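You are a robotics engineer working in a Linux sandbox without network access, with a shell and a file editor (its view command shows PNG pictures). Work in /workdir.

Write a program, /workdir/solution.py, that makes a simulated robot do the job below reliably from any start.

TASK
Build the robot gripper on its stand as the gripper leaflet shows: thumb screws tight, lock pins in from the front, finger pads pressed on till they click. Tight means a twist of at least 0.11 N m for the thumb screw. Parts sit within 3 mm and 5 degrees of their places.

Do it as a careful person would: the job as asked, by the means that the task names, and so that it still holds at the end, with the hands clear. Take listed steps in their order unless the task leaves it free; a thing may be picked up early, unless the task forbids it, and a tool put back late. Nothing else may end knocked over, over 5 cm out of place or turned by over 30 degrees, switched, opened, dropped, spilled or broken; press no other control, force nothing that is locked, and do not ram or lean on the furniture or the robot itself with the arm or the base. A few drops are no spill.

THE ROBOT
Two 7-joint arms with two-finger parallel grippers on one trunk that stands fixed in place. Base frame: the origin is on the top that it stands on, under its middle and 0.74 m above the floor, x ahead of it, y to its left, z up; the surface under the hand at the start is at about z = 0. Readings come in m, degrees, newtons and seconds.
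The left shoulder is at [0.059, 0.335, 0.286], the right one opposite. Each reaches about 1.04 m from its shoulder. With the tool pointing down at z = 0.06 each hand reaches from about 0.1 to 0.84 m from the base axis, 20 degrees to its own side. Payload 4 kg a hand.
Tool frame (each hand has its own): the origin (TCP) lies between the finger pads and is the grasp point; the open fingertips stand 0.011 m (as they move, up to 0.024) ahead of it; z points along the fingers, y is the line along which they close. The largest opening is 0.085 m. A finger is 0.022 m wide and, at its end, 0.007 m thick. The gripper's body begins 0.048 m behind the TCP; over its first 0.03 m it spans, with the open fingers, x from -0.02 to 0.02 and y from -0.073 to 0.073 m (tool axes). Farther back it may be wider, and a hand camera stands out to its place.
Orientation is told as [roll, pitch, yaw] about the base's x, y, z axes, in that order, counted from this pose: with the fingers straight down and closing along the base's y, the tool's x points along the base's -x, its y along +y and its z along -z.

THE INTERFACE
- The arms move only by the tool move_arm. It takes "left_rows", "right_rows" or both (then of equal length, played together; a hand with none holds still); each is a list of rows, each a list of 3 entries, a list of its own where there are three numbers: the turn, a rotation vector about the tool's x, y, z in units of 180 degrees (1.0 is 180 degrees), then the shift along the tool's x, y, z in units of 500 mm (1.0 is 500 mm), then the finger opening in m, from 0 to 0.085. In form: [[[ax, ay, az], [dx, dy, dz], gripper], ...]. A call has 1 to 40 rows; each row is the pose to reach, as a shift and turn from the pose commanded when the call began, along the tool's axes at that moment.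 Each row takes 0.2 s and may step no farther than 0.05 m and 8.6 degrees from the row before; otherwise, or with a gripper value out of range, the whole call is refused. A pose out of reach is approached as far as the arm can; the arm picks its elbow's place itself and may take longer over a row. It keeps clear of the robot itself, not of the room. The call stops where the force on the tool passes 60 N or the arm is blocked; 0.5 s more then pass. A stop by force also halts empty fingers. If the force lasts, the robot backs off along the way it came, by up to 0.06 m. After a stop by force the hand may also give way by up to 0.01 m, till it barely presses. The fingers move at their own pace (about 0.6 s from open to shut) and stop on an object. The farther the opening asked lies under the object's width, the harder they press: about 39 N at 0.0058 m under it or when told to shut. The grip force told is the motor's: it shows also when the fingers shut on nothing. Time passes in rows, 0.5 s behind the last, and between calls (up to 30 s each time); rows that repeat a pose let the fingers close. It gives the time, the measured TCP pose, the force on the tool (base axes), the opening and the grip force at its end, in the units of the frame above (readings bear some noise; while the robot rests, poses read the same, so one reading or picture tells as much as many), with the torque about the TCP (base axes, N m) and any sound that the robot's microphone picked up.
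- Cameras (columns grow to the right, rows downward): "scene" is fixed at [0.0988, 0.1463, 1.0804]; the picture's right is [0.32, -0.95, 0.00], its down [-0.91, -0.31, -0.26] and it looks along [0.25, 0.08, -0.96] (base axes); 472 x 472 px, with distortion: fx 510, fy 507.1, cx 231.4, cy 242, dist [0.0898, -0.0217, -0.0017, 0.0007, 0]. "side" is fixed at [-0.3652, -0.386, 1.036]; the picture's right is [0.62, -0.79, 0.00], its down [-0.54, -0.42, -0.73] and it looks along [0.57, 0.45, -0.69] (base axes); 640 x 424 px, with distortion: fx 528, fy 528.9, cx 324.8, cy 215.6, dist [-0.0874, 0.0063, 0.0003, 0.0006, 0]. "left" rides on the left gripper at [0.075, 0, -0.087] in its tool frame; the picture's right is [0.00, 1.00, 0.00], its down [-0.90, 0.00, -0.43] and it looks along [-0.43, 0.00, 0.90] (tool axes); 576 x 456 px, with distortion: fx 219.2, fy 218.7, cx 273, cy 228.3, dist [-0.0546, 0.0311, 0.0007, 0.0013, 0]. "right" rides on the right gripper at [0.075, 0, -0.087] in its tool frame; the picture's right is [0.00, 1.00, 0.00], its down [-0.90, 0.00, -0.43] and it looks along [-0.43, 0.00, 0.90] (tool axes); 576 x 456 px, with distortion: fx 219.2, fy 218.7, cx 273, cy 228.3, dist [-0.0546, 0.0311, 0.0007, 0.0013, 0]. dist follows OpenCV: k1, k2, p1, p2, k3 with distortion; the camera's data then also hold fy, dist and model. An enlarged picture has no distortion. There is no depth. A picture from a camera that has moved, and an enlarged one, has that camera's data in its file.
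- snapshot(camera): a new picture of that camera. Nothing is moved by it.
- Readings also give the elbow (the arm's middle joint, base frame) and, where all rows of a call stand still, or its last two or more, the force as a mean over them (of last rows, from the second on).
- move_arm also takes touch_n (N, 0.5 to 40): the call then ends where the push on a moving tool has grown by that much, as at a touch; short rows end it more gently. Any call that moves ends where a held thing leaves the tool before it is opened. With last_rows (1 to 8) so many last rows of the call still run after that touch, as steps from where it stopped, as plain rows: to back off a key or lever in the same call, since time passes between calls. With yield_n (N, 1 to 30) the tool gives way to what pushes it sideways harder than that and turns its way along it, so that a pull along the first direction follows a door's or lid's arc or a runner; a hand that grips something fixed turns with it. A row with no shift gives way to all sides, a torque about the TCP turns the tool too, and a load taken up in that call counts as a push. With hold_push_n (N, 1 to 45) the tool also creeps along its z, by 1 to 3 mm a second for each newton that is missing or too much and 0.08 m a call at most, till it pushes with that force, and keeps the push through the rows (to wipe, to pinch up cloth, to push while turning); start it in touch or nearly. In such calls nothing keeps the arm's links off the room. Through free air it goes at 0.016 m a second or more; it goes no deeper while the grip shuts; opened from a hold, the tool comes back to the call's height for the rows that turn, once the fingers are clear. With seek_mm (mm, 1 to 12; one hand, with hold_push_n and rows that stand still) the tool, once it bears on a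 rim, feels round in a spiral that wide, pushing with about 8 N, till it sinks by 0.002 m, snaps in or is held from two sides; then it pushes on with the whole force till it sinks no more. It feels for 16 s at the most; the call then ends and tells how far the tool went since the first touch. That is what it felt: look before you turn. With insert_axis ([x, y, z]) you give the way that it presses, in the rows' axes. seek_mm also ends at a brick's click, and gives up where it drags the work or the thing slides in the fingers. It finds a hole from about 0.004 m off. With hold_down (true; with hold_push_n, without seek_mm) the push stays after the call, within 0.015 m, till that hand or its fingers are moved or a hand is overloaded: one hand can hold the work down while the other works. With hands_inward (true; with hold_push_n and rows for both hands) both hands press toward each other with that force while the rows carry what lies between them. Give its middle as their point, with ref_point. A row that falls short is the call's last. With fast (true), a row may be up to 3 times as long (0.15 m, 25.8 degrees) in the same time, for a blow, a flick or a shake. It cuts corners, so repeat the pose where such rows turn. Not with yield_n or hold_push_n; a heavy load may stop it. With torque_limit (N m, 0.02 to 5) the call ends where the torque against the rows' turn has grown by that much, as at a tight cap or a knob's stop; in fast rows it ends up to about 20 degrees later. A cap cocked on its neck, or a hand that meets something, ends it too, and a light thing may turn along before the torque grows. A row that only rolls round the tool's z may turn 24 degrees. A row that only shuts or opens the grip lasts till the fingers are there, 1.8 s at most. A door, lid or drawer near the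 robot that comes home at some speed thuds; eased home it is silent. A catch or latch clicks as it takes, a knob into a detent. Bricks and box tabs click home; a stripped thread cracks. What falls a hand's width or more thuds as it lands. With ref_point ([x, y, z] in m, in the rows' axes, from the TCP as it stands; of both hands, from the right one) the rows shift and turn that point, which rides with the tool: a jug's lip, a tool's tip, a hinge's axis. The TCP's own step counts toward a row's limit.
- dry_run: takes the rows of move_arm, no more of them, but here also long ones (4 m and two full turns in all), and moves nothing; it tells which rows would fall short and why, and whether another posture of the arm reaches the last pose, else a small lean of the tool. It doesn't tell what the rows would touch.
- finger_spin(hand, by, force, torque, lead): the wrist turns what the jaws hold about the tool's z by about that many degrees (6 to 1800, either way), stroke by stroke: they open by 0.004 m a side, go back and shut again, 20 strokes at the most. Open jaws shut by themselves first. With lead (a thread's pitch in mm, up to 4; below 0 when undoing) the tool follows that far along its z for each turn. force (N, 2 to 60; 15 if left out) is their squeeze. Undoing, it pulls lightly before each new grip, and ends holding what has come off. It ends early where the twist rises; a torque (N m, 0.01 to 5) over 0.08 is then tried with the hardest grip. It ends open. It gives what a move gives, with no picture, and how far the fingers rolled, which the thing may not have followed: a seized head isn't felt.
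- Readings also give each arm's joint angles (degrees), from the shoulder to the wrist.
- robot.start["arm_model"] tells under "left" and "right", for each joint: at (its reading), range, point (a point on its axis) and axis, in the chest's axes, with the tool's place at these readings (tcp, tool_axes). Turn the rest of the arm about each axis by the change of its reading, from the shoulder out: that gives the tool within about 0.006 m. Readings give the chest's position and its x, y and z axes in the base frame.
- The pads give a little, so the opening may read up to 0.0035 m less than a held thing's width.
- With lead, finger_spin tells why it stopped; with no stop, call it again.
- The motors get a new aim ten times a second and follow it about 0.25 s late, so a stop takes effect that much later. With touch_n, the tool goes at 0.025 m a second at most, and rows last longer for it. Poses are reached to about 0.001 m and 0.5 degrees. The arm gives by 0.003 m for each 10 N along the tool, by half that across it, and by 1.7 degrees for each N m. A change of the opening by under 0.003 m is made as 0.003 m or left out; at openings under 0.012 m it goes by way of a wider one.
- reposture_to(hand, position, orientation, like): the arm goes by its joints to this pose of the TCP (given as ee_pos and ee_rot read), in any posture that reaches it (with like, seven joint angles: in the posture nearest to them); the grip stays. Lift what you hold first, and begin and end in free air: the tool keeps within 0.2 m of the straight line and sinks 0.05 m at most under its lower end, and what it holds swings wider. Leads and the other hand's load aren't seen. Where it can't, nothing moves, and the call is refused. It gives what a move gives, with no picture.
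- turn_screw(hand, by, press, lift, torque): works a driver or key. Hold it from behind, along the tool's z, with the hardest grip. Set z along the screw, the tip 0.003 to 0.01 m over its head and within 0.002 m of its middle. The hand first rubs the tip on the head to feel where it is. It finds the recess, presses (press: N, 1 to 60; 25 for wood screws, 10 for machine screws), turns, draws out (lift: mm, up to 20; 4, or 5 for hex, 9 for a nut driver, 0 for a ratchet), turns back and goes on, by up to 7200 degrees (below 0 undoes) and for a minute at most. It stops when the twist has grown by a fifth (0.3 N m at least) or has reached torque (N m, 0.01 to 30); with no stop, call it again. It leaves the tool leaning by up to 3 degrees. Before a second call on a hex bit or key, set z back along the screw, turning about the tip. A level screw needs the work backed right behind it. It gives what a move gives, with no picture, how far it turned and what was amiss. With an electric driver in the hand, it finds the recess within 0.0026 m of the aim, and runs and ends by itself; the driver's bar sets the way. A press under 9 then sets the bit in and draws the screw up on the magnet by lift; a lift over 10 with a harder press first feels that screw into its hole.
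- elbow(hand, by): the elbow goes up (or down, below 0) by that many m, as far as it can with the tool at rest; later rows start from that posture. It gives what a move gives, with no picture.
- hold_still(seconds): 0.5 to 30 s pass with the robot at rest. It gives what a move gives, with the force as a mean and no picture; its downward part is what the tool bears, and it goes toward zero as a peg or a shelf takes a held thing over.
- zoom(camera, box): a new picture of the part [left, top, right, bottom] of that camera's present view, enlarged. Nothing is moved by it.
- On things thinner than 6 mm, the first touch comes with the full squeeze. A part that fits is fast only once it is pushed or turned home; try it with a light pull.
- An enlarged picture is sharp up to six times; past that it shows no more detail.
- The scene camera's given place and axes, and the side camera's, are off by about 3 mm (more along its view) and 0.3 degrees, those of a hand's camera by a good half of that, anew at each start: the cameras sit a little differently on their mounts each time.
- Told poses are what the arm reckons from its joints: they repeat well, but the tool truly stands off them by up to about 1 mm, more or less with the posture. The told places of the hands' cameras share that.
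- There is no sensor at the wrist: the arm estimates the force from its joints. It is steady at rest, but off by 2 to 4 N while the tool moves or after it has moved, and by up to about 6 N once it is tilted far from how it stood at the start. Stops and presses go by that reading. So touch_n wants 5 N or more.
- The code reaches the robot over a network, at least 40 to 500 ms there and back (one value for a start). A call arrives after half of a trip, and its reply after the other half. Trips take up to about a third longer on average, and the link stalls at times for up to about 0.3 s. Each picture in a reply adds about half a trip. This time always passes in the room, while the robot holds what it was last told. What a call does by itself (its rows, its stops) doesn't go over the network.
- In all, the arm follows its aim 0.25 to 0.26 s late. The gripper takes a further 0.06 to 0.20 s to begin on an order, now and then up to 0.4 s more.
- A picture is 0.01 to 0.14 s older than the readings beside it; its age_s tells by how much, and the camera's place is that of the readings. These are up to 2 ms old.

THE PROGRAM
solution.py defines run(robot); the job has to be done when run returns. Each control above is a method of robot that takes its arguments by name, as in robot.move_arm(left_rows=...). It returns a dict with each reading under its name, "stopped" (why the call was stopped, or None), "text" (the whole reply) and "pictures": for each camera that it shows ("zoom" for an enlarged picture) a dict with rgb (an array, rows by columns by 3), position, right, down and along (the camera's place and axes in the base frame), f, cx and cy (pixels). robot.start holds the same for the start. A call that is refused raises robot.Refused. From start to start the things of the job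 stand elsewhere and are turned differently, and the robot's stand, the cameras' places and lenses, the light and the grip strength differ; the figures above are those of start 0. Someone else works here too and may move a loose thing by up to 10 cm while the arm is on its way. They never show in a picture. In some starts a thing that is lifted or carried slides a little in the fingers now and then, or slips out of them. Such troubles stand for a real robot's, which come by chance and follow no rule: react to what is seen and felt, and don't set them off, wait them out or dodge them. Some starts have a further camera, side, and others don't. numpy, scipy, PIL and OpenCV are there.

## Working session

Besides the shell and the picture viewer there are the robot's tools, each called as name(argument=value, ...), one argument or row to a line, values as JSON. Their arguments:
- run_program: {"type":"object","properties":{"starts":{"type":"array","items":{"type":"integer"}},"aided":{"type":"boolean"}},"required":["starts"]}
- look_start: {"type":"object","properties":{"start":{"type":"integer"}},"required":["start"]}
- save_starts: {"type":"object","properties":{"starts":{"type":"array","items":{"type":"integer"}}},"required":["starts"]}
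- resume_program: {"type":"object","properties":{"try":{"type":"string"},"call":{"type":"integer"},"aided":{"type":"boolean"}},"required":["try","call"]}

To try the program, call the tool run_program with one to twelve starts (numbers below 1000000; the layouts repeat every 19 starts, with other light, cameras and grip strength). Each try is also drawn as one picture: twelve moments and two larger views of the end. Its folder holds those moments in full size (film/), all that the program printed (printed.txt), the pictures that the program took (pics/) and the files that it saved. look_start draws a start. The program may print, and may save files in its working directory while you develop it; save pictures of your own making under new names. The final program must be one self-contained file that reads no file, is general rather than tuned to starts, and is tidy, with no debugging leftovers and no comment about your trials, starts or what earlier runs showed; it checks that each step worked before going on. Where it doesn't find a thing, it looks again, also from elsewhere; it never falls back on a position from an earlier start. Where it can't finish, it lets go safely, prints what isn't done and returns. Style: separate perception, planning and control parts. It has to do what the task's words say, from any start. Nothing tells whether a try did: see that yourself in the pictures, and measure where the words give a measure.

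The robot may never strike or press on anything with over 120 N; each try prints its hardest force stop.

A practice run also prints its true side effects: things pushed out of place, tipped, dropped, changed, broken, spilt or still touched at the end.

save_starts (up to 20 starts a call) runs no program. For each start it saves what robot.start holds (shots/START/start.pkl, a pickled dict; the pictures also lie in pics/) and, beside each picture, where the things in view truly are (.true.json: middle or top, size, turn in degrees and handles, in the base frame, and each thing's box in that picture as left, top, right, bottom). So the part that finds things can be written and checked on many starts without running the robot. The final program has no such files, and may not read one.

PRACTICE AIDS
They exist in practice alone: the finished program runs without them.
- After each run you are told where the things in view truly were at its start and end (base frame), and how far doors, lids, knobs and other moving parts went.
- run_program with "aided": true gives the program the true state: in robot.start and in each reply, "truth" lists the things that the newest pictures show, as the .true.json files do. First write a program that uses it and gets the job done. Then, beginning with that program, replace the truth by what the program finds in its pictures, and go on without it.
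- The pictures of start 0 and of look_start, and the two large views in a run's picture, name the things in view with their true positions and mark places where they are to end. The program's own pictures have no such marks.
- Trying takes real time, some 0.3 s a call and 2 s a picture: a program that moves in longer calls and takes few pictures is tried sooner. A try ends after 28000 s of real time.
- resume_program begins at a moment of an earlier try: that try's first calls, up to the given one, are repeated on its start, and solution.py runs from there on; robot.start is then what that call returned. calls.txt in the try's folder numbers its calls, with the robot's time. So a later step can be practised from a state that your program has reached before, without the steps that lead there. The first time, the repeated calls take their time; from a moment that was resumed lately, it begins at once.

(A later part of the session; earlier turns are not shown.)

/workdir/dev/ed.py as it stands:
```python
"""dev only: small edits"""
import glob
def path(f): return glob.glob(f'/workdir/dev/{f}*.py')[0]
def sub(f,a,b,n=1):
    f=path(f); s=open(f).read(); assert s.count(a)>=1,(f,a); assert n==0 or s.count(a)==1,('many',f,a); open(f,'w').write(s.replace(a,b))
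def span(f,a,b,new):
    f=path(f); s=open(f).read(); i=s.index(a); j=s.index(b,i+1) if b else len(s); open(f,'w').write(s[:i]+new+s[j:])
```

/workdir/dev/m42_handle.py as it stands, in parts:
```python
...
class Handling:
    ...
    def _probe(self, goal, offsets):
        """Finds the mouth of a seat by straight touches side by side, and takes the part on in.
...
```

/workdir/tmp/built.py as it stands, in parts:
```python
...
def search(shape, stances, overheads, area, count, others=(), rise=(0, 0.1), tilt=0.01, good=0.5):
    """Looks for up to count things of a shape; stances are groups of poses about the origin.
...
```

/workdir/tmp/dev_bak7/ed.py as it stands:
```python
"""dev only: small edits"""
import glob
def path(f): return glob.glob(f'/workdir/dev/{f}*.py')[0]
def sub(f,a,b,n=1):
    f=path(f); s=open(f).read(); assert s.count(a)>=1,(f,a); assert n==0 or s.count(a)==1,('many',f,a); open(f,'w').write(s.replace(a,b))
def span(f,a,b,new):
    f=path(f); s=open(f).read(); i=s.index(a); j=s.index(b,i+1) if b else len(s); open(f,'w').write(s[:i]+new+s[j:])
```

```bash
cd /workdir; cat dev/m22_scene.py
```

```text
from m21_search import *
# ---8<---
SURE, LIKELY = 0.6, 0.4


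class Part:
    """One part; once it is fitted, it has the number of its seat. clicked tells that it was heard to snap on."""

    def __init__(self, kind, T):
        self.kind, self.pose, self.number, self.clicked = kind, T, None, False

    @property
    def middle(self):
        return place(self.pose, self.kind.shape.middle)


class Seat:
    """A place that a part is put into: an offset from the pose of a shape that can be measured.

    host is the part that has this shape, if it is one; push is the force with which it goes home.
    """

    def __init__(self, shape, base, offset, push, host=None):
        self.shape, self.base, self.offset, self.push, self.host = shape, base, offset, push, host

    @property
    def pose(self):
        return self.base @ self.offset

    def holds(self, part):
        """Whether a part is in this place, wholly or partly."""
        offset = inverse(self.pose) @ part.pose
        return (np.hypot(*offset[:2, 3]) < 0.005 and -0.004 < offset[2, 3] < part.kind.travel
                and angle(offset[:3, 2], Z) < 15)


class Scene:
    """All that has been found on the bench.

    closed tells how far the jaws have slid inward; refuted holds the parts that weren't where they seemed to be.
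    """

    def __init__(self, robot_stand):
        self.robot_stand, self.housing, self.leaflet, self.boards, self.parts = robot_stand, None, None, [], []
        self.closed, self.refuted = 0.0, []

    def things(self, without=(), board=BOARD):
        """(shape, pose) pairs of all that is known, but for some parts."""
        fixed = [(self.robot_stand, pose()), (HOUSING, self.housing), (LEAFLET, self.leaflet),
                 *[(board, T) for T in self.boards], *[(CRADLE, T) for T in self.boards[:1]]]
        return ([(shape, T) for shape, T in fixed if T is not None]
                + [(part.kind.shape, part.pose) for part in self.parts if part not in without])

    def near(self, point, reach, without=()):
        return [(shape, T) for shape, T in self.things(without)
                if np.linalg.norm(place(T, shape.middle) - point) < reach + shape.radius]

    @property
    def area(self):
        """The part of the bench that belongs to this job: middle and half size."""
        return self.housing[:2, 3] + [0, 0.04], np.array([0.38, 0.55])

    def missing(self, kind):
        return len(kind.seats) - sum(part.kind is kind for part in self.parts)

    def loose(self, kind):
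        return [part for part in self.parts if part.kind is kind and part.number is None]

    def fitted(self, kind, number):
        return next((part for part in self.parts if part.kind is kind and part.number == number), None)

    def home(self, kind, number):
        """The pose of a fitted part, as the jaws stand now."""
        if kind is PINION:
            return self.housing @ kind.seats[0] @ pose(rotation=turn(Z, np.degrees(self.closed / PITCH_RADIUS)))
        return self.housing @ pose(X * self.closed * (1 - 2 * number) * (kind in JAW_PARTS)) @ kind.seats[number]

    @property
    def rack_shift(self):
        """How far the racks stand inward of their places; fingers lean inward on them by their play."""
        return self.closed - FINGER_PLAY * bool(self.fitted(FINGER, 0))

    def slide_jaws(self, closed):
        self.closed = closed
        for part in self.parts:
            if part.number is not None:
                part.pose = self.home(part.kind, part.number)

    def seat(self, kind, number):
        """One of the places where a kind of part belongs."""
        host = kind.host and self.fitted(kind.host, number % len(kind.host.seats))
        shape, base = (host.kind.shape, host.pose) if host else (HOUSING, self.housing)
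        return Seat(shape, base, inverse(base) @ self.home(kind, number), kind.push, host)

    def holders(self, kind):
        """The places on the boards that are made to hold a kind of part."""
        if kind is CAMERA:
            return [Seat(CRADLE, board, offset, 0) for board in self.boards[:1] for offset in CRADLE_SEATS]
        return [Seat(HOLDERS, board, HOLDER_SEATS[kind], 0) for board in self.boards if kind in (PIN, SCREW, SENSOR)]

    def holder_of(self, part):
        return next((holder for holder in self.holders(part.kind) if holder.holds(part)), None)

    def find_housing(self, overheads):
        found = search(HOUSING, fixture_stances(HOUSING_TOP, range(-30, 31, 3)), overheads,
                       (np.array([0.35, 0.1]), np.array([0.35, 0.7])), 1, self.things())
        if found and found[0].score > 0.5:
            self.housing = found[0].pose

    def find_fixtures(self, overheads):
        """Measures the housing better and looks for the boards and the leaflet, if they aren't known yet."""
        self.housing = fit(HOUSING, self.housing, views_of(HOUSING, self.housing, overheads, 8),
                           (2, 2, 0.02, 0.02, 0.02, 1)).pose
        if len(self.boards) < 2:
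            found = search(BOARD, fixture_stances(0, range(-46, 47, 2)), overheads, self.area,
                           2 - len(self.boards), self.things())
            self.boards = sorted(self.boards + [s.pose for s in found if s.score > LIKELY], key=lambda T: T[1, 3])
        if self.leaflet is None:
            behind = self.housing[:2, 3] + [0.22, 0], np.array([0.16, 0.3])
            found = search(LOWEST_PANELS, fixture_stances(0, range(-30, 31)), overheads, behind, 1, self.things())
            if found and found[0].score > 0.3:
                slides = np.array([found[0].pose @ pose(x * X) for x in np.arange(-0.2, 0.2, 0.002)])
                self.leaflet = slides[np.argmax(sum(o.without([]).rate(LOWEST_PANELS, slides) for o in overheads))]

    def forget(self, part):
        self.parts = [other for other in self.parts if other is not part]
        self.refuted.append(part)

    def unclaimed(self, kind, T):
        return all(overlap(kind.shape, T, part.kind.shape, part.pose) < 0.15 for part in self.parts)

    def settled(self, kind, T):
        """A measured pose raised out of the bench or board (None: it is too deep to be true).

        The cover, whose faces are alike, counts as lying face up.
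        """
        if kind is COVER and T[2, 2] < 0:
            T = T @ pose(2 * COVER.shape.middle, turn(X, 180))
        lowest = min(place(T, kind.shape.corners), key=lambda corner: corner[2])
        floor = BOARD_TOP * (self.board_under(lowest) is not None and lowest[2] > BOARD_TOP / 2)
        return shifted(T, Z * max(0.0, floor - lowest[2])) if lowest[2] > -0.008 else None

    def accept(self, kind, sightings, least):
        """Adds the best sightings as missing parts; one counts less where such a part has been refuted."""
        def merit(s):
            middle = place(s.pose, kind.shape.middle)
            return s.score - 0.1 * sum(part.kind is kind and np.linalg.norm(part.middle - middle) < 0.015
                                       for part in self.refuted)

        for s in sorted(sightings, key=merit, reverse=True):
            T = self.settled(kind, s.pose)
            if merit(s) > least and self.missing(kind) and T is not None and self.unclaimed(kind, T):
                self.parts.append(Part(kind, T))
                note("found", kind.name, s.score, T)

    def find_in_holders(self, overheads):
        for (kind, held_at), board in itertools.product(HOLDER_SEATS.items(), self.boards):
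            guess = board @ held_at
            views = views_of(kind.shape, guess, overheads)
            if views and self.missing(kind):
                self.accept(kind, [fit(kind.shape, guess, views, (1.5, 1.5, 0.5, 1, 1, 1), None,
                                       self.near(guess[:3, 3], 0.05), 1.5 * MM)], 0.45)

    def find_in_seats(self, kind, views):
        for number in range(len(kind.seats)):
            part = Part(kind, self.home(kind, number))
            if self.missing(kind) and not self.fitted(kind, number) and self.misfit(part, number, views) is not None:
                self.parts.append(part)

    def find_loose(self, kind, overheads, area, rounds=2, on_housing=False):
        """Adds the kind's parts that are seen for sure and gives the doubtful finds.

        The first round tries the usual ways to lie, the second all steady ones, the third any way.
        """
        doubtful, level = [], HOUSING_TOP if on_housing else 0.004
        for ups in kind.ways_to_lie[:rounds]:
            if ups and self.missing(kind):
                others = [(shape, T) for shape, T in self.things(board=HOLDERS)
                          if not (on_housing and shape in (HOUSING, COVER.shape))]
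                found = search(kind.shape, stances_of(kind, ups, overheads[0].cell, level), overheads, area,
                               self.missing(kind) + 1, others, (-14 if on_housing else -4, 22), 5)
                self.accept(kind, found, SURE)
                doubtful += found
        return [s for s in distinct(kind.shape, doubtful) if self.unclaimed(kind, s.pose)]

    def measure(self, shape, T, views, spread, without=(), reach=2 * MM):
        """Fits a thing anew, with all else that is known hiding it."""
        others = [(s, P) for s, P in self.near(place(T, shape.middle), shape.radius + 0.08, without) if P is not T]
        return fit(shape, T, views, spread, None, others, reach)

    def measure_seat(self, seat, views, without=()):
        spread = (1, 1, 0.6, 0.5, 0.5, 1) if seat.host else (1, 1, 0.6, 0.1, 0.1, 0.3)
        found = views and self.measure(seat.shape, seat.base, views, spread, [*without, seat.host], 1.5 * MM)
        if found and found.edges > 0.4:
            seat.base = found.pose

    def remeasure(self, part, views, reach=2.5 * MM):
        """Corrects a loose part's pose from close pictures; false if they don't show it there."""
        kind, held = part.kind, self.holder_of(part)
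        found = self.measure(kind.shape, part.pose, views, (2, 2, 1, 2, 2, 4), [part], reach)
        level = kind.levelled(found.pose, 9)
        if held:
            straight = self.measure(kind.shape, part.pose, views, (2, 2, 1, 0.3, 0.3, 0.3), [part], reach)
            found = straight if straight.score > found.score - 0.1 else found
        elif level is not None:
            flat = self.measure(kind.shape, level, views, (2, 2, 1, 0.05, 0.05, 4), [part], 1 * MM)
            found = flat if flat.score > found.score - 0.04 else found
        newest = self.measure(kind.shape, found.pose, views[-1:], (0.7, 0.7, 0.7, 1, 1, 1), [part], 1 * MM)
        there = found.score > 0.45 and (newest.edges > 0.35 or newest.seen < 0.15)
        if there:
            part.pose = found.pose
        if there and kind is PAD:
            part.pose = socket_down(part.pose, views, self.near(part.middle, 0.08, [part]))
        return there

    def board_under(self, point):
        """The number of the board that lies under a point (None: there is none)."""
        return next((n for n, T in enumerate(self.boards)
                     if np.all(np.abs(place(inverse(T), point)[:2]) < BOARD.corners.max(0)[:2])), None)

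    def follow_board(self, number, overheads):
        """Finds a board anew about its old place, and moves the parts on it along."""
        old = self.boards[number]
        riders = [part for part in self.parts if part.number is None and self.board_under(part.middle) == number]
        stances = fixture_stances(0, heading(old[:3, 1]) + np.arange(-16, 17, 2))
        found = search(BOARD, stances, overheads, (old[:2, 3], np.full(2, 0.05)), 1,
                       [(shape, T) for shape, T in self.things(riders) if T is not old])
        if found and found[0].score > 0.5:
            self.boards[number] = found[0].pose
            note("board", found[0].score, found[0].pose @ inverse(old), apart(found[0].pose, old))
            for part in riders:
                part.pose = found[0].pose @ inverse(old) @ part.pose

    def board_drag(self, point, view, drag):
        """How far the board at a point has gone along with a drag."""
        board = min(self.boards, key=lambda T: np.linalg.norm(T[:3, 3] - point))
        fits = [fit(BOARD, shifted(board, drag * share), [view], (3, 3, 0.1, 0.02, 0.02, 2), pose(point), (), 3 * MM)
                for share in (0, 0.5, 1)]
        best = max(fits, key=lambda s: s.edges + 0.15 * (s is fits[0]))
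        return (place(best.pose @ inverse(board), point) - point) @ unit(drag)

    def anchored(self, view):
        """A picture of the housing, its camera moved so that it shows the housing just where that is known to be."""
        found = self.measure(HOUSING, self.housing, [view], (1.5, 1.5, 1, 0.1, 0.1, 0.3))
        return view.moved(self.housing @ inverse(found.pose)) if found.edges > 0.4 else view

    def measure_jaws(self, views):
        """Finds how far the jaws have slid, from the topmost parts on them."""
        shifts = []
        for number in (0, 1):
            part = self.fitted(FINGER, number) or self.fitted(RACK, number)
            if part and not any(self.seat(FINGER, number).holds(finger) for finger in self.loose(FINGER)):
                guesses = [part.pose @ pose(X * shift * MM) for shift in (0, 3, -3, 6, -6)]
                found = fit_from_many(part.kind.shape, guesses, views, (3, 0.3, 0.5, 1, 1, 1), part.pose,
                                      self.near(part.middle, 0.1, [part]), 1.5 * MM, 0.5)
                if found.edges > 0.4:
                    shifts.append((place(found.pose, part.kind.shape.middle) - part.middle) @ part.pose[:3, 0])
        if shifts:
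            self.slide_jaws(self.closed + np.mean(shifts))

    def misfit(self, part, number, views):
        """How a part stands off its seat, in the seat's frame; None if it isn't seen there."""
        kind, home = part.kind, self.home(part.kind, number)
        lifts = [pose(Z * height) for height in np.arange(0, kind.travel + 0.004, 0.004)]
        slides = {RACK: [pose(X * shift * MM) for shift in (0, 3, -3)],
                  PINION: [pose(rotation=turn(Z, yaw)) for yaw in (0, 10, -10)]}.get(kind, [pose()])
        others = self.near(home[:3, 3], kind.shape.radius + 0.1, [part])
        found = max((fit(kind.shape, home @ lift @ slide, views, (2 if kind is RACK else 0.7, 0.7, 3, 1.5, 1.5, 4),
                         home @ lift, others, 1.5 * MM) for lift in lifts for slide in slides), key=lambda s: s.score)
        note("seated", kind.name, found.edges, found.paint, found.seen)
        if found.edges < 0.55 or found.paint < 0.5:
            return None
        part.pose = kind.most_like(found.pose, home)
        return inverse(home) @ part.pose


class Hold:
    """A picture of a part in the fingers, with the tool's pose and the things that may hide the part.

    held is the part's pose in the tool's frame.
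    """

    def __init__(self, shape, held, view, tool, others):
        self.shape, self.held, self.view, self.tool, self.others = shape, held, view, tool, others

    @property
    def pose(self):
        return self.tool @ self.held

    def matches(self, before):
        """Whether most of the part's cross edges lie about its outline just as they did in an earlier picture."""
        eye = place(inverse(self.pose), self.view.eye)
        chosen = self.shape.edges_facing(eye)
        for hold in (before, self):
            chosen = chosen[hold.view.open_to(place(hold.pose, self.shape.edges[chosen, :3]), hold.others)]
        if len(chosen) < 6:
            return False
        points, along, weight = self.shape.outline(eye, chosen)
        (old, was, _), (new, now, way) = (
            hold.view.matches(place(hold.pose, points), along @ hold.pose[:3, :3].T, 0.8 * MM) for hold in (before, self))
        weight = weight * (way @ self.view.camera[:3, 1]) ** 2
        both = saturate(np.minimum(was[:, :, None], now[:, None])) * (np.abs(old[:, :, None] - new[:, None]) < 0.25 * MM)
        note("like", weight @ both.max((1, 2)) / max(weight @ saturate(was).max(1), 4.0))
        return weight @ both.max((1, 2)) > 0.7 * max(weight @ saturate(was).max(1), 4.0)

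    def _fit(self, guesses, spread, reach):
        return fit_from_many(self.shape, [self.tool @ guess for guess in guesses], [self.view], spread,
                             self.tool @ pose((0, 0, 0.012)), self.others, reach, 0.8)

    def refine(self):
        """Corrects the pose of a part that sits about as expected."""
        found = self._fit([self.held], (0.5, 0.15, 0.4, 0.25, 0.8, 0.25), 0.8 * MM)
        self.held = inverse(self.tool) @ found.pose
        return found.score

    def follow(self, before):
        """Finds the pose of a part that has slid since an earlier picture; false if it isn't seen."""
        pivot = pose((0, 0, 0.012))
        guesses = [pose((x * MM, 0, z * MM)) @ pivot @ pose(rotation=turn(Y, a)) @ inverse(pivot) @ self.held
                   for a in (0, 12, -12, 25, -25) for x, z in ((0, 0), (0, 4), (4, 0), (-4, 0), (0, -4), (0, 9))]
        score = self.refine()
        if self.matches(before):
            return True
        slid = self._fit(guesses, (4, 0.3, 4, 1, 10, 1), 3 * MM)
        if slid.score > max(0.35, score + 0.05):
            self.held = inverse(self.tool) @ slid.pose
        return max(score, slid.score) > 0.35
```

```bash
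cd /workdir; cat > tmp/pinstat2.py <<'E'
import re,glob,numpy as np
for f in sorted(glob.glob('/workdir/runs/03[89]*/log.txt')+glob.glob('/workdir/runs/04*/log.txt')):
    txt=open(f).read()
    for sec in re.split(r'^==== ',txt,flags=re.M):
        if not sec.startswith('lock pin'): continue
        for pl in re.split(r'^== plan ',sec,flags=re.M)[1:]:
            h=pl.split('\n')[0]
            if 'to=seat' not in h: continue
            t=[float(x)*1e3 for x in re.findall(r'\* touch (\S+) ',pl)]
            if not t: continue
            n=sum(x>23.5 for x in t)
            ok=any(x<6 for x in t)
            m=re.search(r'\* end .*\n#\d+ move \w n1 d0.0 g\d+ +> (\S+) (\S+) (\S+) \| (\S+) (\S+) (\S+)',pl)
            g=re.search(r'grip <(\S+) (\S+) (\S+)',h).groups()
            r=np.hypot(float(g[0]),float(g[1]))
            z=None
            if m:
                x,y,zz,ro,pi,ya=map(float,m.groups()); z=zz-r*np.cos(np.radians(ro))*np.cos(np.radians(pi))
            s=int(f.split('start')[1].split('/')[0])
            print(f[14:17],s,'L%d'%(s%19),sec[9],h.split()[2][0],re.search(r'tilt (\S+)',h).group(1),'%.1f'%r,g[2],'miss',n,'ok' if ok else 'FAIL','z',None if z is None else round(z,1), 'yaw',m and m.group(6))
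E
python tmp/pinstat2.py
```

```text
038 76 L0 0 l 1>15 21.5 18.00 miss 0 ok z 84.1 yaw 0.0
038 76 L0 1 l 15>0 18.0 18.00 miss 0 ok z 84.8 yaw -0.1
038 81 L5 0 l 15>15 21.5 18.00 miss 3 ok z 87.1 yaw 179.6
038 81 L5 1 r 45>0 21.5 18.00 miss 0 ok z 84.3 yaw 0.0
039 84 L8 0 r 1>15 21.5 18.00 miss 0 ok z 83.5 yaw -0.5
039 84 L8 1 r 15>0 18.0 18.00 miss 0 ok z 84.7 yaw 0.2
039 86 L10 0 l 15>15 21.5 18.00 miss 0 ok z 84.8 yaw 179.3
039 86 L10 1 r 15>15 21.5 18.00 miss 0 ok z 85.1 yaw 179.9
039 87 L11 0 r 1>15 21.5 18.00 miss 0 ok z 86.8 yaw -0.9
039 87 L11 1 r 15>15 21.5 18.00 miss 0 ok z 85.2 yaw -179.8
039 88 L12 0 l 15>15 21.5 18.00 miss 0 ok z 84.9 yaw -0.3
039 88 L12 1 l 1>0 18.0 18.00 miss 0 ok z 84.9 yaw 0.4
039 89 L13 0 l 1>15 21.5 18.00 miss 0 ok z 84.5 yaw -0.8
039 89 L13 1 r 1>0 18.0 18.00 miss 0 ok z 85.5 yaw 0.4
039 92 L16 0 l 1>15 21.5 18.00 miss 0 ok z 85.1 yaw -0.6
039 92 L16 1 r 1>0 18.0 18.00 miss 0 ok z 84.3 yaw -0.7
039 93 L17 0 l 15>15 21.5 18.00 miss 0 ok z 84.3 yaw -0.9
039 93 L17 1 l 1>0 18.0 18.00 miss 0 ok z 85.4 yaw 0.3
039 99 L4 0 l 15>15 21.5 18.00 miss 0 ok z 84.7 yaw -0.3
039 99 L4 1 l 1>15 21.5 18.00 miss 0 ok z 85.1 yaw 0.1
040 118 L4 0 l 15>15 21.5 18.00 miss 0 ok z 85.7 yaw -0.3
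040 118 L4 1 l 1>15 21.5 18.00 miss 0 ok z 85.4 yaw 0.2
040 78 L2 0 r 1>15 21.5 18.00 miss 0 ok z 85.7 yaw -1.0
040 78 L2 1 l 15>0 18.0 18.00 miss 0 ok z 85.3 yaw 0.5
040 79 L3 0 r 1>15 21.5 18.00 miss 0 ok z 84.4 yaw -0.7
040 79 L3 1 r 15>0 18.0 18.00 miss 0 ok z 85.2 yaw 0.1
040 82 L6 0 l 1>15 21.5 18.00 miss 1 ok z 83.3 yaw 179.6
040 82 L6 1 r 15>0 18.0 18.00 miss 0 ok z 85.0 yaw 0.0
040 83 L7 0 r 1>15 21.5 18.00 miss 0 ok z 84.7 yaw -0.3
040 83 L7 1 r 15>0 18.0 18.00 miss 0 ok z 84.7 yaw -0.2
040 85 L9 0 l 45>15 21.5 18.00 miss 0 ok z 84.4 yaw 179.4
040 85 L9 1 r 1>0 18.0 18.00 miss 0 ok z 84.8 yaw 0.2
040 90 L14 0 l 1>15 21.5 18.00 miss 0 ok z 84.6 yaw 179.8
040 90 L14 1 r 1>0 18.0 18.00 miss 0 ok z 84.6 yaw 0.0
040 91 L15 0 l 16>15 16.6 22.80 miss 0 ok z 85.0 yaw 179.6
040 91 L15 1 l 7>0 21.5 18.00 miss 0 ok z 84.1 yaw -0.4
040 94 L18 0 l 16>15 16.6 22.80 miss 0 ok z 86.0 yaw 179.4
040 94 L18 1 r 15>15 21.5 18.00 miss 0 ok z 85.1 yaw -179.5
040 96 L1 0 l 30>15 21.5 18.00 miss 0 ok z 84.7 yaw -0.5
040 96 L1 1 l 1>15 21.5 18.00 miss 0 ok z 84.5 yaw 0.1
041 1000 L12 0 l 15>15 21.5 18.00 miss 0 ok z 84.9 yaw -0.7
041 1000 L12 1 l 1>0 18.0 18.00 miss 0 ok z 85.2 yaw -7.3
041 1001 L13 0 l 1>15 21.5 18.00 miss 0 ok z 86.2 yaw -0.9
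041 1001 L13 1 r 1>0 18.0 18.00 miss 0 ok z 85.3 yaw 0.1
041 1002 L14 0 l 1>15 21.5 18.00 miss 0 ok z 85.1 yaw 179.8
041 1002 L14 1 r 1>0 18.0 18.00 miss 0 ok z 85.0 yaw 0.0
041 1003 L15 0 r 1>15 21.5 18.00 miss 0 ok z 84.7 yaw -0.6
041 1003 L15 1 l 7>0 21.5 18.00 miss 0 ok z 84.2 yaw 0.3
041 1004 L16 0 l 1>15 21.5 18.00 miss 0 ok z 85.3 yaw -0.6
041 1004 L16 1 r 6>0 18.0 18.00 miss 0 ok z 85.3 yaw 0.8
041 1005 L17 0 l 15>15 21.5 18.00 miss 0 ok z 84.5 yaw -0.1
041 1005 L17 1 l 14>15 20.0 14.00 miss 11 FAIL z 86.5 yaw -179.1
041 1006 L18 0 l 16>15 16.6 22.80 miss 0 ok z 85.1 yaw 178.9
041 1006 L18 1 r 15>15 21.5 18.00 miss 0 ok z 85.5 yaw -179.8
041 1007 L0 0 l 1>15 21.5 18.00 miss 0 ok z 84.7 yaw -0.3
041 1007 L0 1 l 15>0 18.0 18.00 miss 0 ok z 84.1 yaw 0.4
041 1008 L1 0 l 30>15 21.5 18.00 miss 6 ok z 84.6 yaw -0.1
041 1008 L1 1 l 7>15 21.5 14.00 miss 0 ok z 83.3 yaw -179.6
041 1011 L4 0 l 15>15 21.5 18.00 miss 0 ok z 84.9 yaw -0.4
041 1011 L4 1 l 1>15 21.5 18.00 miss 0 ok z 84.6 yaw 0.0
042 1004 L16 0 l 1>15 21.5 18.00 miss 0 ok z 85.1 yaw -0.7
042 1004 L16 1 r 1>0 18.0 18.00 miss 0 ok z 84.6 yaw -0.2
042 1009 L2 0 r 1>15 21.5 18.00 miss 0 ok z 85.0 yaw -0.4
042 1009 L2 1 l 15>0 18.0 18.00 miss 0 ok z 84.4 yaw -0.3
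042 1010 L3 0 r 1>15 21.5 18.00 miss 0 ok z 85.0 yaw -0.8
042 1010 L3 1 r 15>0 18.0 18.00 miss 0 ok z 84.4 yaw -0.3
042 1012 L5 0 l 15>15 21.5 18.00 miss 0 ok z 86.3 yaw 179.4
042 1012 L5 1 r 45>0 21.5 18.00 miss 0 ok z 84.8 yaw -0.1
042 1013 L6 0 l 1>15 21.5 18.00 miss 10 FAIL z None yaw None
042 1013 L6 0 r 8>15 21.5 18.00 miss 14 FAIL z None yaw None
042 1013 L6 0 r 8>0 21.5 18.00 miss 1 ok z 83.4 yaw 179.4
042 1013 L6 1 r 15>0 18.0 18.00 miss 0 ok z 84.6 yaw 0.1
042 1014 L7 0 r 1>15 21.5 18.00 miss 0 ok z 85.0 yaw -0.7
042 1014 L7 1 r 15>0 18.0 18.00 miss 0 ok z 84.3 yaw -0.1
042 1015 L8 0 r 1>15 21.5 18.00 miss 0 ok z 85.5 yaw -0.6
042 1015 L8 1 r 15>0 18.0 18.00 miss 0 ok z 84.6 yaw 0.3
042 1016 L9 0 l 45>15 21.5 18.00 miss 0 ok z 84.9 yaw 179.4
042 1016 L9 1 r 1>0 18.0 18.00 miss 0 ok z 85.0 yaw 0.3
042 1017 L10 0 l 15>15 21.5 18.00 miss 0 ok z 84.3 yaw 179.4
042 1017 L10 1 r 15>15 21.5 18.00 miss 0 ok z 84.6 yaw -179.7
042 1018 L11 0 r 1>15 21.5 18.00 miss 0 ok z 84.7 yaw -1.0
042 1018 L11 1 r 15>15 21.5 18.00 miss 0 ok z 84.9 yaw -179.8
```

```bash
cd /workdir; sed -n '/^==== lock pin 1/,/^==== finger pad 0/p' runs/041_start1005/log.txt | cut -c1-150 | grep -v 'zoom\|like\|\. pin' | tail -75; echo ------; sed -n '/^==== lock pin 0/,/^==== lock pin 1/p' runs/041_start1008/log.txt | cut -c1-150 | grep -v 'zoom\|like\|\. pin' | tail -52 | head -40
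```

```text
#538 move l n1 d1.7 g0  > 303.4 370.5 105.1 | -15.6 0.5 179.3 F 2.4 2.2 1.4 w12.7  
#539 move l n6 d8.5 g0 touch=6 > 306.3 370.5 106.0 | -15.6 0.5 179.3 F 0.8 2.3 -0.8 w12.7  STOP row 5 touch
  * touch 0.02551 <-0.17 -0.79 25.51 | -0.6 0.3 -0.1>
#540 move l n2 d3.5 g0  > 302.9 370.6 105.5 | -15.6 0.5 179.3 F 0.4 0.8 0.1 w12.7  
#542 move l n1 d3.6 g0  > 302.7 372.0 102.2 | -15.3 0.1 179.8 F 1.1 1.6 1.2 w12.7  
#543 move l n6 d8.5 g0 touch=6 > 304.7 373.0 102.0 | -15.4 -0.5 179.9 F 1.2 1.5 0.7 w12.7  STOP row 6 touch
  * touch 0.02751 <0.43 1.15 27.51 | 0.5 -0.1 0.1>
#544 move l n1 d1.5 g0  > 303.2 372.3 101.9 | -15.0 -0.1 179.9 F 0.3 2.7 0.8 w12.7  
#546 move l n1 d3.7 g0  > 303.6 368.7 103.2 | -15.3 0.2 179.9 F 0.4 0.8 1.5 w12.7  
#547 move l n6 d8.5 g0 touch=6 > 304.5 368.9 102.9 | -15.4 -0.2 179.9 F 0.5 1.3 0.3 w12.7  STOP row 5 touch
  * touch 0.02759 <-0.43 -0.10 27.59 | 0.2 -0.1 0.1>
#548 move l n1 d1.4 g0  > 302.9 369.0 102.7 | -15.3 0.6 179.9 F 2.9 0.8 0.9 w12.7  
  * end 0.02892 <-2.02 0.37 28.92 | -0.5 -0.3 0.2>
#550 move l n2 d4.1 g0  > 299.6 368.9 102.5 | -15.3 0.5 179.9 F 1.4 2.3 0.0 w12.7  
#551 move l n3 d117.1 g0  > 298.2 368.8 220.2 | -15.4 0.4 179.7 F 2.2 1.4 0.6 w12.7  
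#553 repo l   > 298.1 370.2 219.9 | -15.1 0.0 179.7 F 2.0 0.9 0.6 w12.7 q=[-7, -1, -16, 128, 18, 57, -19] 
  . finger n=1 e=0.84 p=1.00 s=0.66 by <0.81 -0.91 -0.08 | 0.2 -0.1 0.3>
#556 move l n3 d115.8 g0  > 298.9 370.7 104.1 | -15.1 0.1 -179.8 F 1.9 1.6 -0.7 w12.7  
  . finger n=2 e=0.81 p=1.00 s=0.59 by <-0.44 0.24 -0.03 | -0.3 0.1 0.3>
#559 move l n1 d3.7 g0  > 303.4 369.5 104.4 | -15.1 0.1 -179.3 F 1.6 0.9 0.6 w12.7  
#560 move l n6 d8.5 g0 touch=6 > 304.7 369.8 103.6 | -15.1 0.1 -179.3 F 0.4 0.7 1.1 w12.7  STOP row 4 touch
  * touch 0.02747 <-0.14 0.34 27.47 | 0.1 -0.0 -0.1>
#561 move l n1 d1.5 g0  > 303.4 369.8 103.6 | -15.1 0.1 -179.3 F 2.3 1.6 -0.1 w12.7  
#563 move l n1 d1.3 g0  > 303.0 369.9 102.5 | -15.1 0.1 -179.3 F 2.4 2.2 -0.1 w12.7  
#564 move l n6 d8.5 g0 touch=6 > 304.6 370.3 102.2 | -15.1 0.0 -179.3 F 0.8 0.5 0.3 w12.7  STOP row 5 touch
  * touch 0.0276 <0.41 0.20 27.60 | 0.2 -0.0 -0.1>
#565 move l n1 d1.4 g0  > 304.2 369.8 102.2 | -15.1 0.1 -179.3 F 1.6 2.0 1.6 w12.7  
#567 move l n1 d2.8 g0  > 303.0 370.6 105.3 | -14.7 0.4 -179.3 F 1.6 0.1 -0.9 w12.7  
#568 move l n6 d8.5 g0 touch=6 > 305.6 371.2 105.4 | -14.7 0.5 -179.3 F 1.4 1.1 -0.2 w12.7  STOP row 4 touch
  * touch 0.02642 <-0.09 -0.69 26.42 | -0.3 -0.2 0.3>
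#569 move l n1 d2.6 g0  > 302.3 371.3 105.2 | -14.7 0.4 -179.3 F 2.6 1.3 0.6 w12.7  
#571 move l n1 d2.8 g0  > 303.3 368.1 104.6 | -15.1 0.1 -179.8 F 0.0 2.5 0.7 w12.7  
#572 move l n6 d8.5 g0 touch=6 > 304.6 368.7 104.1 | -15.1 0.1 -179.8 F -0.2 1.8 -1.0 w12.7  STOP row 5 touch
  * touch 0.02754 <0.01 0.75 27.54 | -0.1 0.4 -0.1>
#573 move l n1 d1.5 g0  > 303.2 368.4 104.3 | -15.1 0.1 -179.8 F 2.5 0.0 -1.5 w12.7  
#575 move l n1 d2.0 g0  > 303.2 369.9 106.1 | -15.1 0.1 -179.3 F 2.2 0.2 0.6 w12.7  
#576 move l n6 d8.5 g0 touch=6 > 311.9 369.7 106.1 | -15.1 0.1 -179.2 F 1.2 2.1 0.5 w12.7  
  * touch 0.02028 <-0.08 -0.46 20.28 | 0.1 -0.1 -0.1>
#578 move l n15 d21.5 g0 touch=6 > 322.3 369.9 106.5 | -15.2 0.0 -179.2 F 2.7 1.9 -0.4 w12.7  STOP row 10 touch
  * touch 0.00991 <0.14 -0.79 9.91 | 0.2 -0.1 -0.2>
#579 move l n4 d3.0 g0  > 323.3 370.0 106.6 | -15.2 -0.2 -179.2 F -0.8 1.7 0.2 w12.7  
  * press 0.001001 0.7833 0
#580 move l n4 d3.0 g0  > 326.1 370.1 106.6 | -15.2 -0.2 -179.2 F -1.9 2.3 0.3 w12.7  
  * press 0.003802 1.877 0
#581 move l n4 d3.0 g0  > 328.5 370.3 106.5 | -14.9 -0.2 -179.2 F -5.1 -0.6 1.2 w12.7  
  * press 0.006204 5.105 0
#582 move l n4 d3.0 g0  > 332.3 370.2 106.0 | -14.8 0.0 -179.1 F -1.7 1.1 -0.3 w12.7  
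  * press 0.01 1.69 0
#583 move l n4 d3.0 g0  > 333.2 370.3 106.0 | -14.9 -0.3 -179.1 F -6.3 1.1 1.8 w12.7  
  * press 0.0109 6.288 0
#584 move l n4 d3.0 g0  > 333.5 370.5 105.6 | -14.9 -0.6 -179.2 F -8.1 -1.0 3.0 w12.7  
  * press 0.0112 8.107 0
#585 move l n4 d3.0 g0  > 334.2 371.1 105.0 | -14.9 -1.1 -179.1 F -12.2 -0.7 2.1 w12.7  
  * press 0.01191 12.2 0
#586 move l n5 d9.1 g0  > 333.7 369.8 104.9 | -14.8 -0.1 -179.1 F 2.2 2.0 -4.0 w12.7  
  * push -0.001447 <-0.16 -0.91 -1.45 | 0.3 -0.2 0.2>
  * end -0.001447 <-0.16 -0.91 -1.45 | 0.3 -0.2 0.2>
#587 move l n1 d0.0 g18  > 333.8 369.9 105.8 | -14.8 -0.1 -179.1 F 1.7 2.0 1.1 w17.5  
#589 move l n2 d20.0 g18  > 333.1 364.6 126.1 | -14.8 0.0 -179.2 F 0.6 2.5 -0.9 w17.5  
#590 move l n2 d40.0 g18  > 333.4 354.4 164.4 | -14.8 -0.1 -179.1 F 0.9 2.1 1.1 w17.5  
#592 move l n2 d55.6 g18  > 333.2 354.5 219.6 | -14.8 0.2 -179.2 F 1.7 2.1 -0.2 w17.5  
#593 repo l   > 397.8 329.0 791.5 | 40.0 56.3 -134.9 F 0.1 0.9 -1.5 w17.5 q=[0, -20, 0, 60, -1, 75, -23] 
#594 repo r   > 568.3 3.5 577.2 | 43.0 -15.5 -48.0 F -0.9 1.5 1.8 w85.2 q=[35, 13, -3, 59, 10, 64, 100] 
#595 repo r   > 329.7 354.9 236.4 | 19.9 -21.0 -0.9 F -0.8 2.5 1.1 w85.2 q=[73, 45, -3, 58, 20, 53, 99] 
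#596 move r n1 d0.0 g85  > 330.0 354.8 237.4 | 19.9 -21.1 -0.9 F -0.3 2.0 0.5 w85.2  
  . housing n=1 e=0.82 p=1.00 s=0.48 by <-0.96 1.53 -0.59 | -0.1 0.1 0.0>
#598 repo r   > 567.6 2.7 577.2 | 43.0 -15.8 -48.3 F -0.6 1.4 0.7 w85.2 q=[35, 13, -3, 59, 11, 64, 99] 
#599 repo r   > 398.6 -328.3 791.4 | 64.9 -8.5 -86.0 F -0.2 1.8 1.6 w85.2 q=[0, -20, 0, 60, 0, 75, 100] 
#600 repo l   > 319.1 433.5 242.6 | -2.5 -27.0 -30.9 F 1.9 -1.1 -0.4 w17.5 q=[-43, -2, 9, 129, -32, 57, -78] 
#601 move l n1 d0.0 g85  > 319.3 433.9 243.0 | -2.4 -27.0 -31.0 F 1.8 -1.0 -0.4 w85.2  
  . housing n=1 e=0.80 p=0.91 s=0.53 by <-0.97 0.17 -0.09 | -0.1 0.0 -0.2>
  * seated lock pin 0.7802 1.001 0.6087
  * misfit <0.17 -0.23 0.02 | 0.3 0.4 0.0>
  * closed 0.0002919
==== finger pad 0 (state_602) cpu 190
------
  * touch 0.02626 <-0.68 0.50 26.26 | 0.5 -0.1 0.0>
#586 move l n1 d2.7 g0  > 248.3 399.8 105.3 | -14.6 -1.1 0.0 F -1.3 0.4 0.4 w12.8  
#588 move l n1 d1.7 g0  > 247.6 400.2 103.8 | -14.6 -1.4 -0.2 F -1.7 -1.2 -1.5 w12.8  
#589 move l n6 d8.5 g0 touch=6 > 250.0 400.3 103.7 | -14.5 -1.5 -0.1 F -3.1 0.1 0.4 w12.8  STOP row 4 touch
  * touch 0.0262 <0.63 -0.34 26.20 | -0.5 0.3 -0.3>
#590 move l n1 d2.8 g0  > 247.6 400.1 103.7 | -14.5 -1.5 -0.1 F -1.7 -1.1 0.6 w12.8  
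#592 move l n1 d2.7 g0  > 247.4 401.1 106.4 | -14.9 -0.8 0.5 F -1.3 -0.5 0.4 w12.8  
#593 move l n6 d8.5 g0 touch=6 > 250.5 400.8 106.1 | -15.0 -0.8 0.4 F -2.8 0.3 0.3 w12.8  STOP row 5 touch
  * touch 0.02591 <-0.26 0.22 25.91 | 0.1 -0.4 0.2>
#594 move l n2 d3.1 g0  > 247.8 401.2 106.2 | -15.0 -0.8 0.4 F -1.3 -0.8 -0.5 w12.8  
#596 move l n1 d2.6 g0  > 247.4 398.7 106.3 | -15.0 -0.8 -0.1 F -0.8 -0.7 -0.1 w12.8  
#597 move l n6 d8.5 g0 touch=6 > 252.3 398.2 106.5 | -15.0 -0.9 -0.1 F -0.1 -1.2 0.3 w12.8  STOP row 6 touch
  * touch 0.02412 <-0.18 -0.25 24.12 | 0.1 0.1 0.2>
#598 move l n2 d4.9 g0  > 247.4 398.7 106.6 | -15.0 -0.8 0.0 F 0.1 -0.5 0.5 w12.8  
#600 move l n1 d1.6 g0  > 247.6 400.3 106.2 | -14.8 -1.3 -0.1 F -1.2 -0.8 0.3 w12.8  
#601 move l n6 d8.5 g0 touch=6 > 250.6 400.0 106.6 | -14.8 -1.3 -0.1 F -1.0 -0.2 -0.6 w12.8  STOP row 5 touch
  * touch 0.02568 <0.37 0.28 25.68 | -0.3 0.2 0.0>
#602 move l n2 d3.3 g0  > 247.4 400.6 106.2 | -14.8 -1.3 -0.1 F -1.2 -0.2 -0.3 w12.8  
#604 move l n1 d2.4 g0  > 247.5 401.6 105.0 | -14.5 -0.7 -0.1 F -1.2 -0.5 0.9 w12.8  
#605 move l n6 d8.5 g0 touch=6 > 250.9 400.5 104.7 | -14.6 -0.3 0.0 F -2.5 -1.0 0.0 w12.8  STOP row 6 touch
  * touch 0.02573 <-0.55 0.19 25.73 | 0.7 -0.1 -0.2>
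#606 move l n2 d3.3 g0  > 247.3 401.2 105.4 | -14.4 -0.8 0.0 F -1.2 -1.0 -0.2 w12.8  
#608 move l n1 d2.3 g0  > 247.1 399.5 105.0 | -14.8 -1.4 0.0 F -2.0 -0.1 -0.4 w12.8  
#609 move l n6 d8.5 g0 touch=6 > 255.6 399.3 105.2 | -14.8 -1.4 -0.1 F -1.9 -0.9 -0.2 w12.8  
  * touch 0.02064 <0.83 -1.08 20.64 | -0.4 0.2 0.0>
#611 move l n15 d21.5 g0 touch=6 > 277.1 399.2 105.3 | -14.8 -1.4 -0.1 F -1.3 -0.5 0.0 w12.8  
  * touch -0.0008617 <0.76 -1.22 -0.86 | -0.4 0.2 0.0>
#612 move l n4 d3.0 g0  > 278.4 398.8 105.2 | -14.9 -1.2 -0.1 F -5.7 0.1 4.1 w12.8  
  * press 0.001019 5.711 0
#613 move l n4 d3.0 g0  > 278.8 398.7 105.2 | -14.9 -0.8 -0.2 F -13.0 1.8 6.2 w12.8  
  * press 0.001419 13.02 0
#614 move l n3 d4.6 g0  > 278.3 398.6 105.1 | -14.8 -1.4 -0.1 F -2.3 -0.2 0.9 w12.8  
  * push -0.00206 <-0.97 0.32 -2.06 | -0.4 0.2 0.0>
  * end -0.00206 <-0.97 0.32 -2.06 | -0.4 0.2 0.0>
#615 move l n1 d0.0 g18  > 279.3 398.6 105.4 | -14.8 -1.4 -0.1 F -2.7 -0.1 -0.2 w17.7  
#617 move l n3 d20.0 g18  > 278.3 404.2 124.4 | -14.7 -1.4 -0.1 F -3.4 0.4 -0.6 w18.0  
#618 move l n2 d40.0 g18  > 277.3 414.6 163.1 | -14.7 -1.5 -0.1 F -0.9 -1.3 -0.9 w17.7  
#620 move l n2 d57.5 g18  > 276.9 414.5 221.0 | -14.6 -1.5 0.0 F -1.8 -0.2 -1.0 w17.7  
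#621 repo l   > 399.1 328.7 791.1 | 56.8 -39.0 -67.5 F -0.7 2.8 1.2 w17.7 q=[-1, -20, 0, 60, 0, 75, -134] 
#622 repo r   > 538.4 -3.3 561.9 | 43.6 -12.6 -51.7 F -1.0 0.0 2.1 w85.3 q=[38, 8, -2, 67, 12, 61, 92] 
```

```bash
cd /workdir; cat > tmp/slidestat.py <<'E'
import re,glob,numpy as np
for f in sorted(glob.glob('/workdir/runs/039*/log.txt')+glob.glob('/workdir/runs/04*/log.txt')):
    txt=open(f).read()
    for pl in re.split(r'^== plan ',txt,flags=re.M)[1:]:
        h=pl.split('\n')[0]
        pre=pl.split('* touch')[0]
        hs=re.findall(r'\. held <(\S+) (\S+) (\S+) \| (\S+) (\S+) (\S+)> (True|False)',pre)
        if not hs: continue
        t=[round(float(x)*1e3,1) for x in re.findall(r'\* touch (\S+) ',pl)]
        tr=re.findall(r'^!! (.*)',pl,re.M)
        print(f[14:17],f.split('start')[1].split('/')[0],h[:h.index('grip')].replace('tilt ',''),[(a[0],a[2],a[4],a[6][0]) for a in hs],t[:4],len(t),[x[14:50] for x in tr[:1]])
E
python tmp/slidestat.py | cut -c1-200
```

```text
039 84 rack right w=11.9 0>0 to=seat  [('0.49', '0.81', '-1.7', 'T')] [0.7] 1 []
039 84 rack left w=11.9 2>0 to=seat  [('-0.29', '0.39', '1.9', 'T')] [13.0] 1 []
039 84 finger pad right w=14.7 0>0 to=seat  [('1.01', '0.64', '0.1', 'T')] [2.2] 1 []
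039 87 rack right w=11.9 16>15 to=bench  [('-0.38', '0.36', '1.7', 'T')] [] 0 []
039 87 cover left w=54.0 4>4 to=seat  [('-1.08', '-0.20', '0.1', 'T')] [17.4, 11.9] 2 []
039 87 thumb screw left w=19.9 0>0 to=seat  [('-1.64', '-0.87', '-0.1', 'T')] [6.2] 1 []
039 87 finger left w=18.8 0>0 to=seat  [('1.09', '0.76', '-1.9', 'T')] [1.2] 1 []
039 87 wrist camera left w=43.7 30>60 to=holder  [('-3.12', '4.41', '-2.1', 'T')] [-0.4] 1 []
039 87 wrist camera left w=43.7 6>0 to=seat  [('1.78', '4.53', '-7.0', 'T')] [-0.3] 1 [' built.']
040 118 cover left w=54.0 4>4 to=seat  [('-0.39', '5.40', '-1.0', 'T')] [17.8, -0.2] 2 []
040 79 lock pin right w=12.8 15>0 to=seat  [('0.62', '0.53', '0.6', 'T')] [20.7, -0.7] 2 []
040 82 cover left w=54.0 4>4 to=seat  [('-0.15', '2.85', '-0.1', 'T')] [17.2, 12.6] 2 []
040 83 pinion right w=14.0 6>4 to=seat  [('0.90', '-0.92', '-0.6', 'T')] [0.3] 1 []
040 83 rack left w=11.9 2>0 to=seat  [('-1.02', '-0.29', '-0.1', 'T')] [0.2] 1 []
040 85 cover right w=54.0 1>0 to=seat  [('2.26', '1.18', '-0.1', 'T')] [17.4, 0.4] 2 []
040 85 wrist camera left w=43.7 3>0 to=bench  [('0.62', '1.46', '0.1', 'T')] [] 0 []
041 1000 lock pin left w=12.8 1>0 to=seat  [('-6.62', '1.74', '-0.9', 'T'), ('-7.09', '-0.95', '15.4', 'T')] [20.1, -0.7] 2 []
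041 1003 lock pin left w=12.8 7>0 to=seat  [('-0.67', '-0.32', '-0.6', 'T')] [20.8, -0.5] 2 []
041 1003 wrist camera left w=43.7 31>60 to=holder  [('1.07', '0.18', '-2.1', 'T')] [0.1] 1 []
041 1004 lock pin right w=12.8 6>0 to=seat  [('-2.04', '0.86', '0.8', 'T')] [20.8, -0.2] 2 []
041 1004 finger pad left w=14.7 7>7 to=seat  [('1.00', '0.63', '0.2', 'T')] [19.1, 19.6, 18.7] 3 ["the finger pad doesn't go in."]
041 1005 rack left w=15.9 22>22 to=seat  [('0.51', '0.43', '-3.0', 'T')] [-0.0] 1 []
041 1005 wrist camera right w=43.7 32>60 to=holder  [('-0.92', '0.07', '-0.6', 'T')] [1.2] 1 []
041 1006 wrist camera left w=43.7 6>0 to=seat  [('0.07', '4.90', '-3.3', 'T')] [-0.7] 1 [' built.']
041 1007 finger pad left w=14.7 1>0 to=seat  [('-0.90', '-0.45', '-0.2', 'T')] [0.5] 1 []
041 1008 finger left w=18.8 0>0 to=seat  [('-0.84', '-0.37', '-0.4', 'T')] [] 0 ['the left hand was stopped on its way']
041 1008 finger left w=7.9 53>45 to=seat  [('0.25', '0.13', '-0.7', 'T')] [-0.6] 1 []
041 1008 sensor left w=12.0 7>7 to=seat  [('0.38', '1.36', '-0.7', 'T')] [-1.2] 1 []
042 1004 sensor right w=12.0 1>0 to=seat  [('0.35', '0.24', '1.1', 'T')] [-0.5] 1 []
042 1004 wrist camera right w=43.7 30>60 to=holder  [('0.85', '1.07', '2.0', 'T')] [0.4] 1 []
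042 1009 wrist camera left w=43.7 30>60 to=holder  [('0.00', '0.84', '1.2', 'T')] [1.5] 1 []
042 1013 lock pin right w=12.8 8>15 to=seat  [('-2.18', '2.34', '-1.0', 'T')] [24.2, 24.4, 24.4, 24.5] 16 ["the lock pin doesn't go in."]
```

```bash
cd /workdir; cp -r dev tmp/dev_bak8; python - <<'E'
import sys; sys.path.insert(0,'dev')
from ed import sub
sub('m42','''            entered = self._probe(goal, [0 * Z, *ring])''','''            entered = self._probe(goal, [0 * Z, *ring, -3.1 * MM * Z, 3.1 * MM * Z])''')
E
grep -n "3.1 \* MM" dev/m42_handle.py; rm -rf runs/03*/dump runs/040*/dump runs/041*/dump; df -h . | tail -1; dev/sol "cached=False"; cat solution.py
```

```text
217:            entered = self._probe(goal, [0 * Z, *ring, -3.1 * MM * Z, 3.1 * MM * Z])
/dev/vda        252G   17G   65G  21% /
import sys; sys.path.insert(0,'/workdir/dev')
import devrun
def run(robot): devrun.run(robot,cached=False)
```

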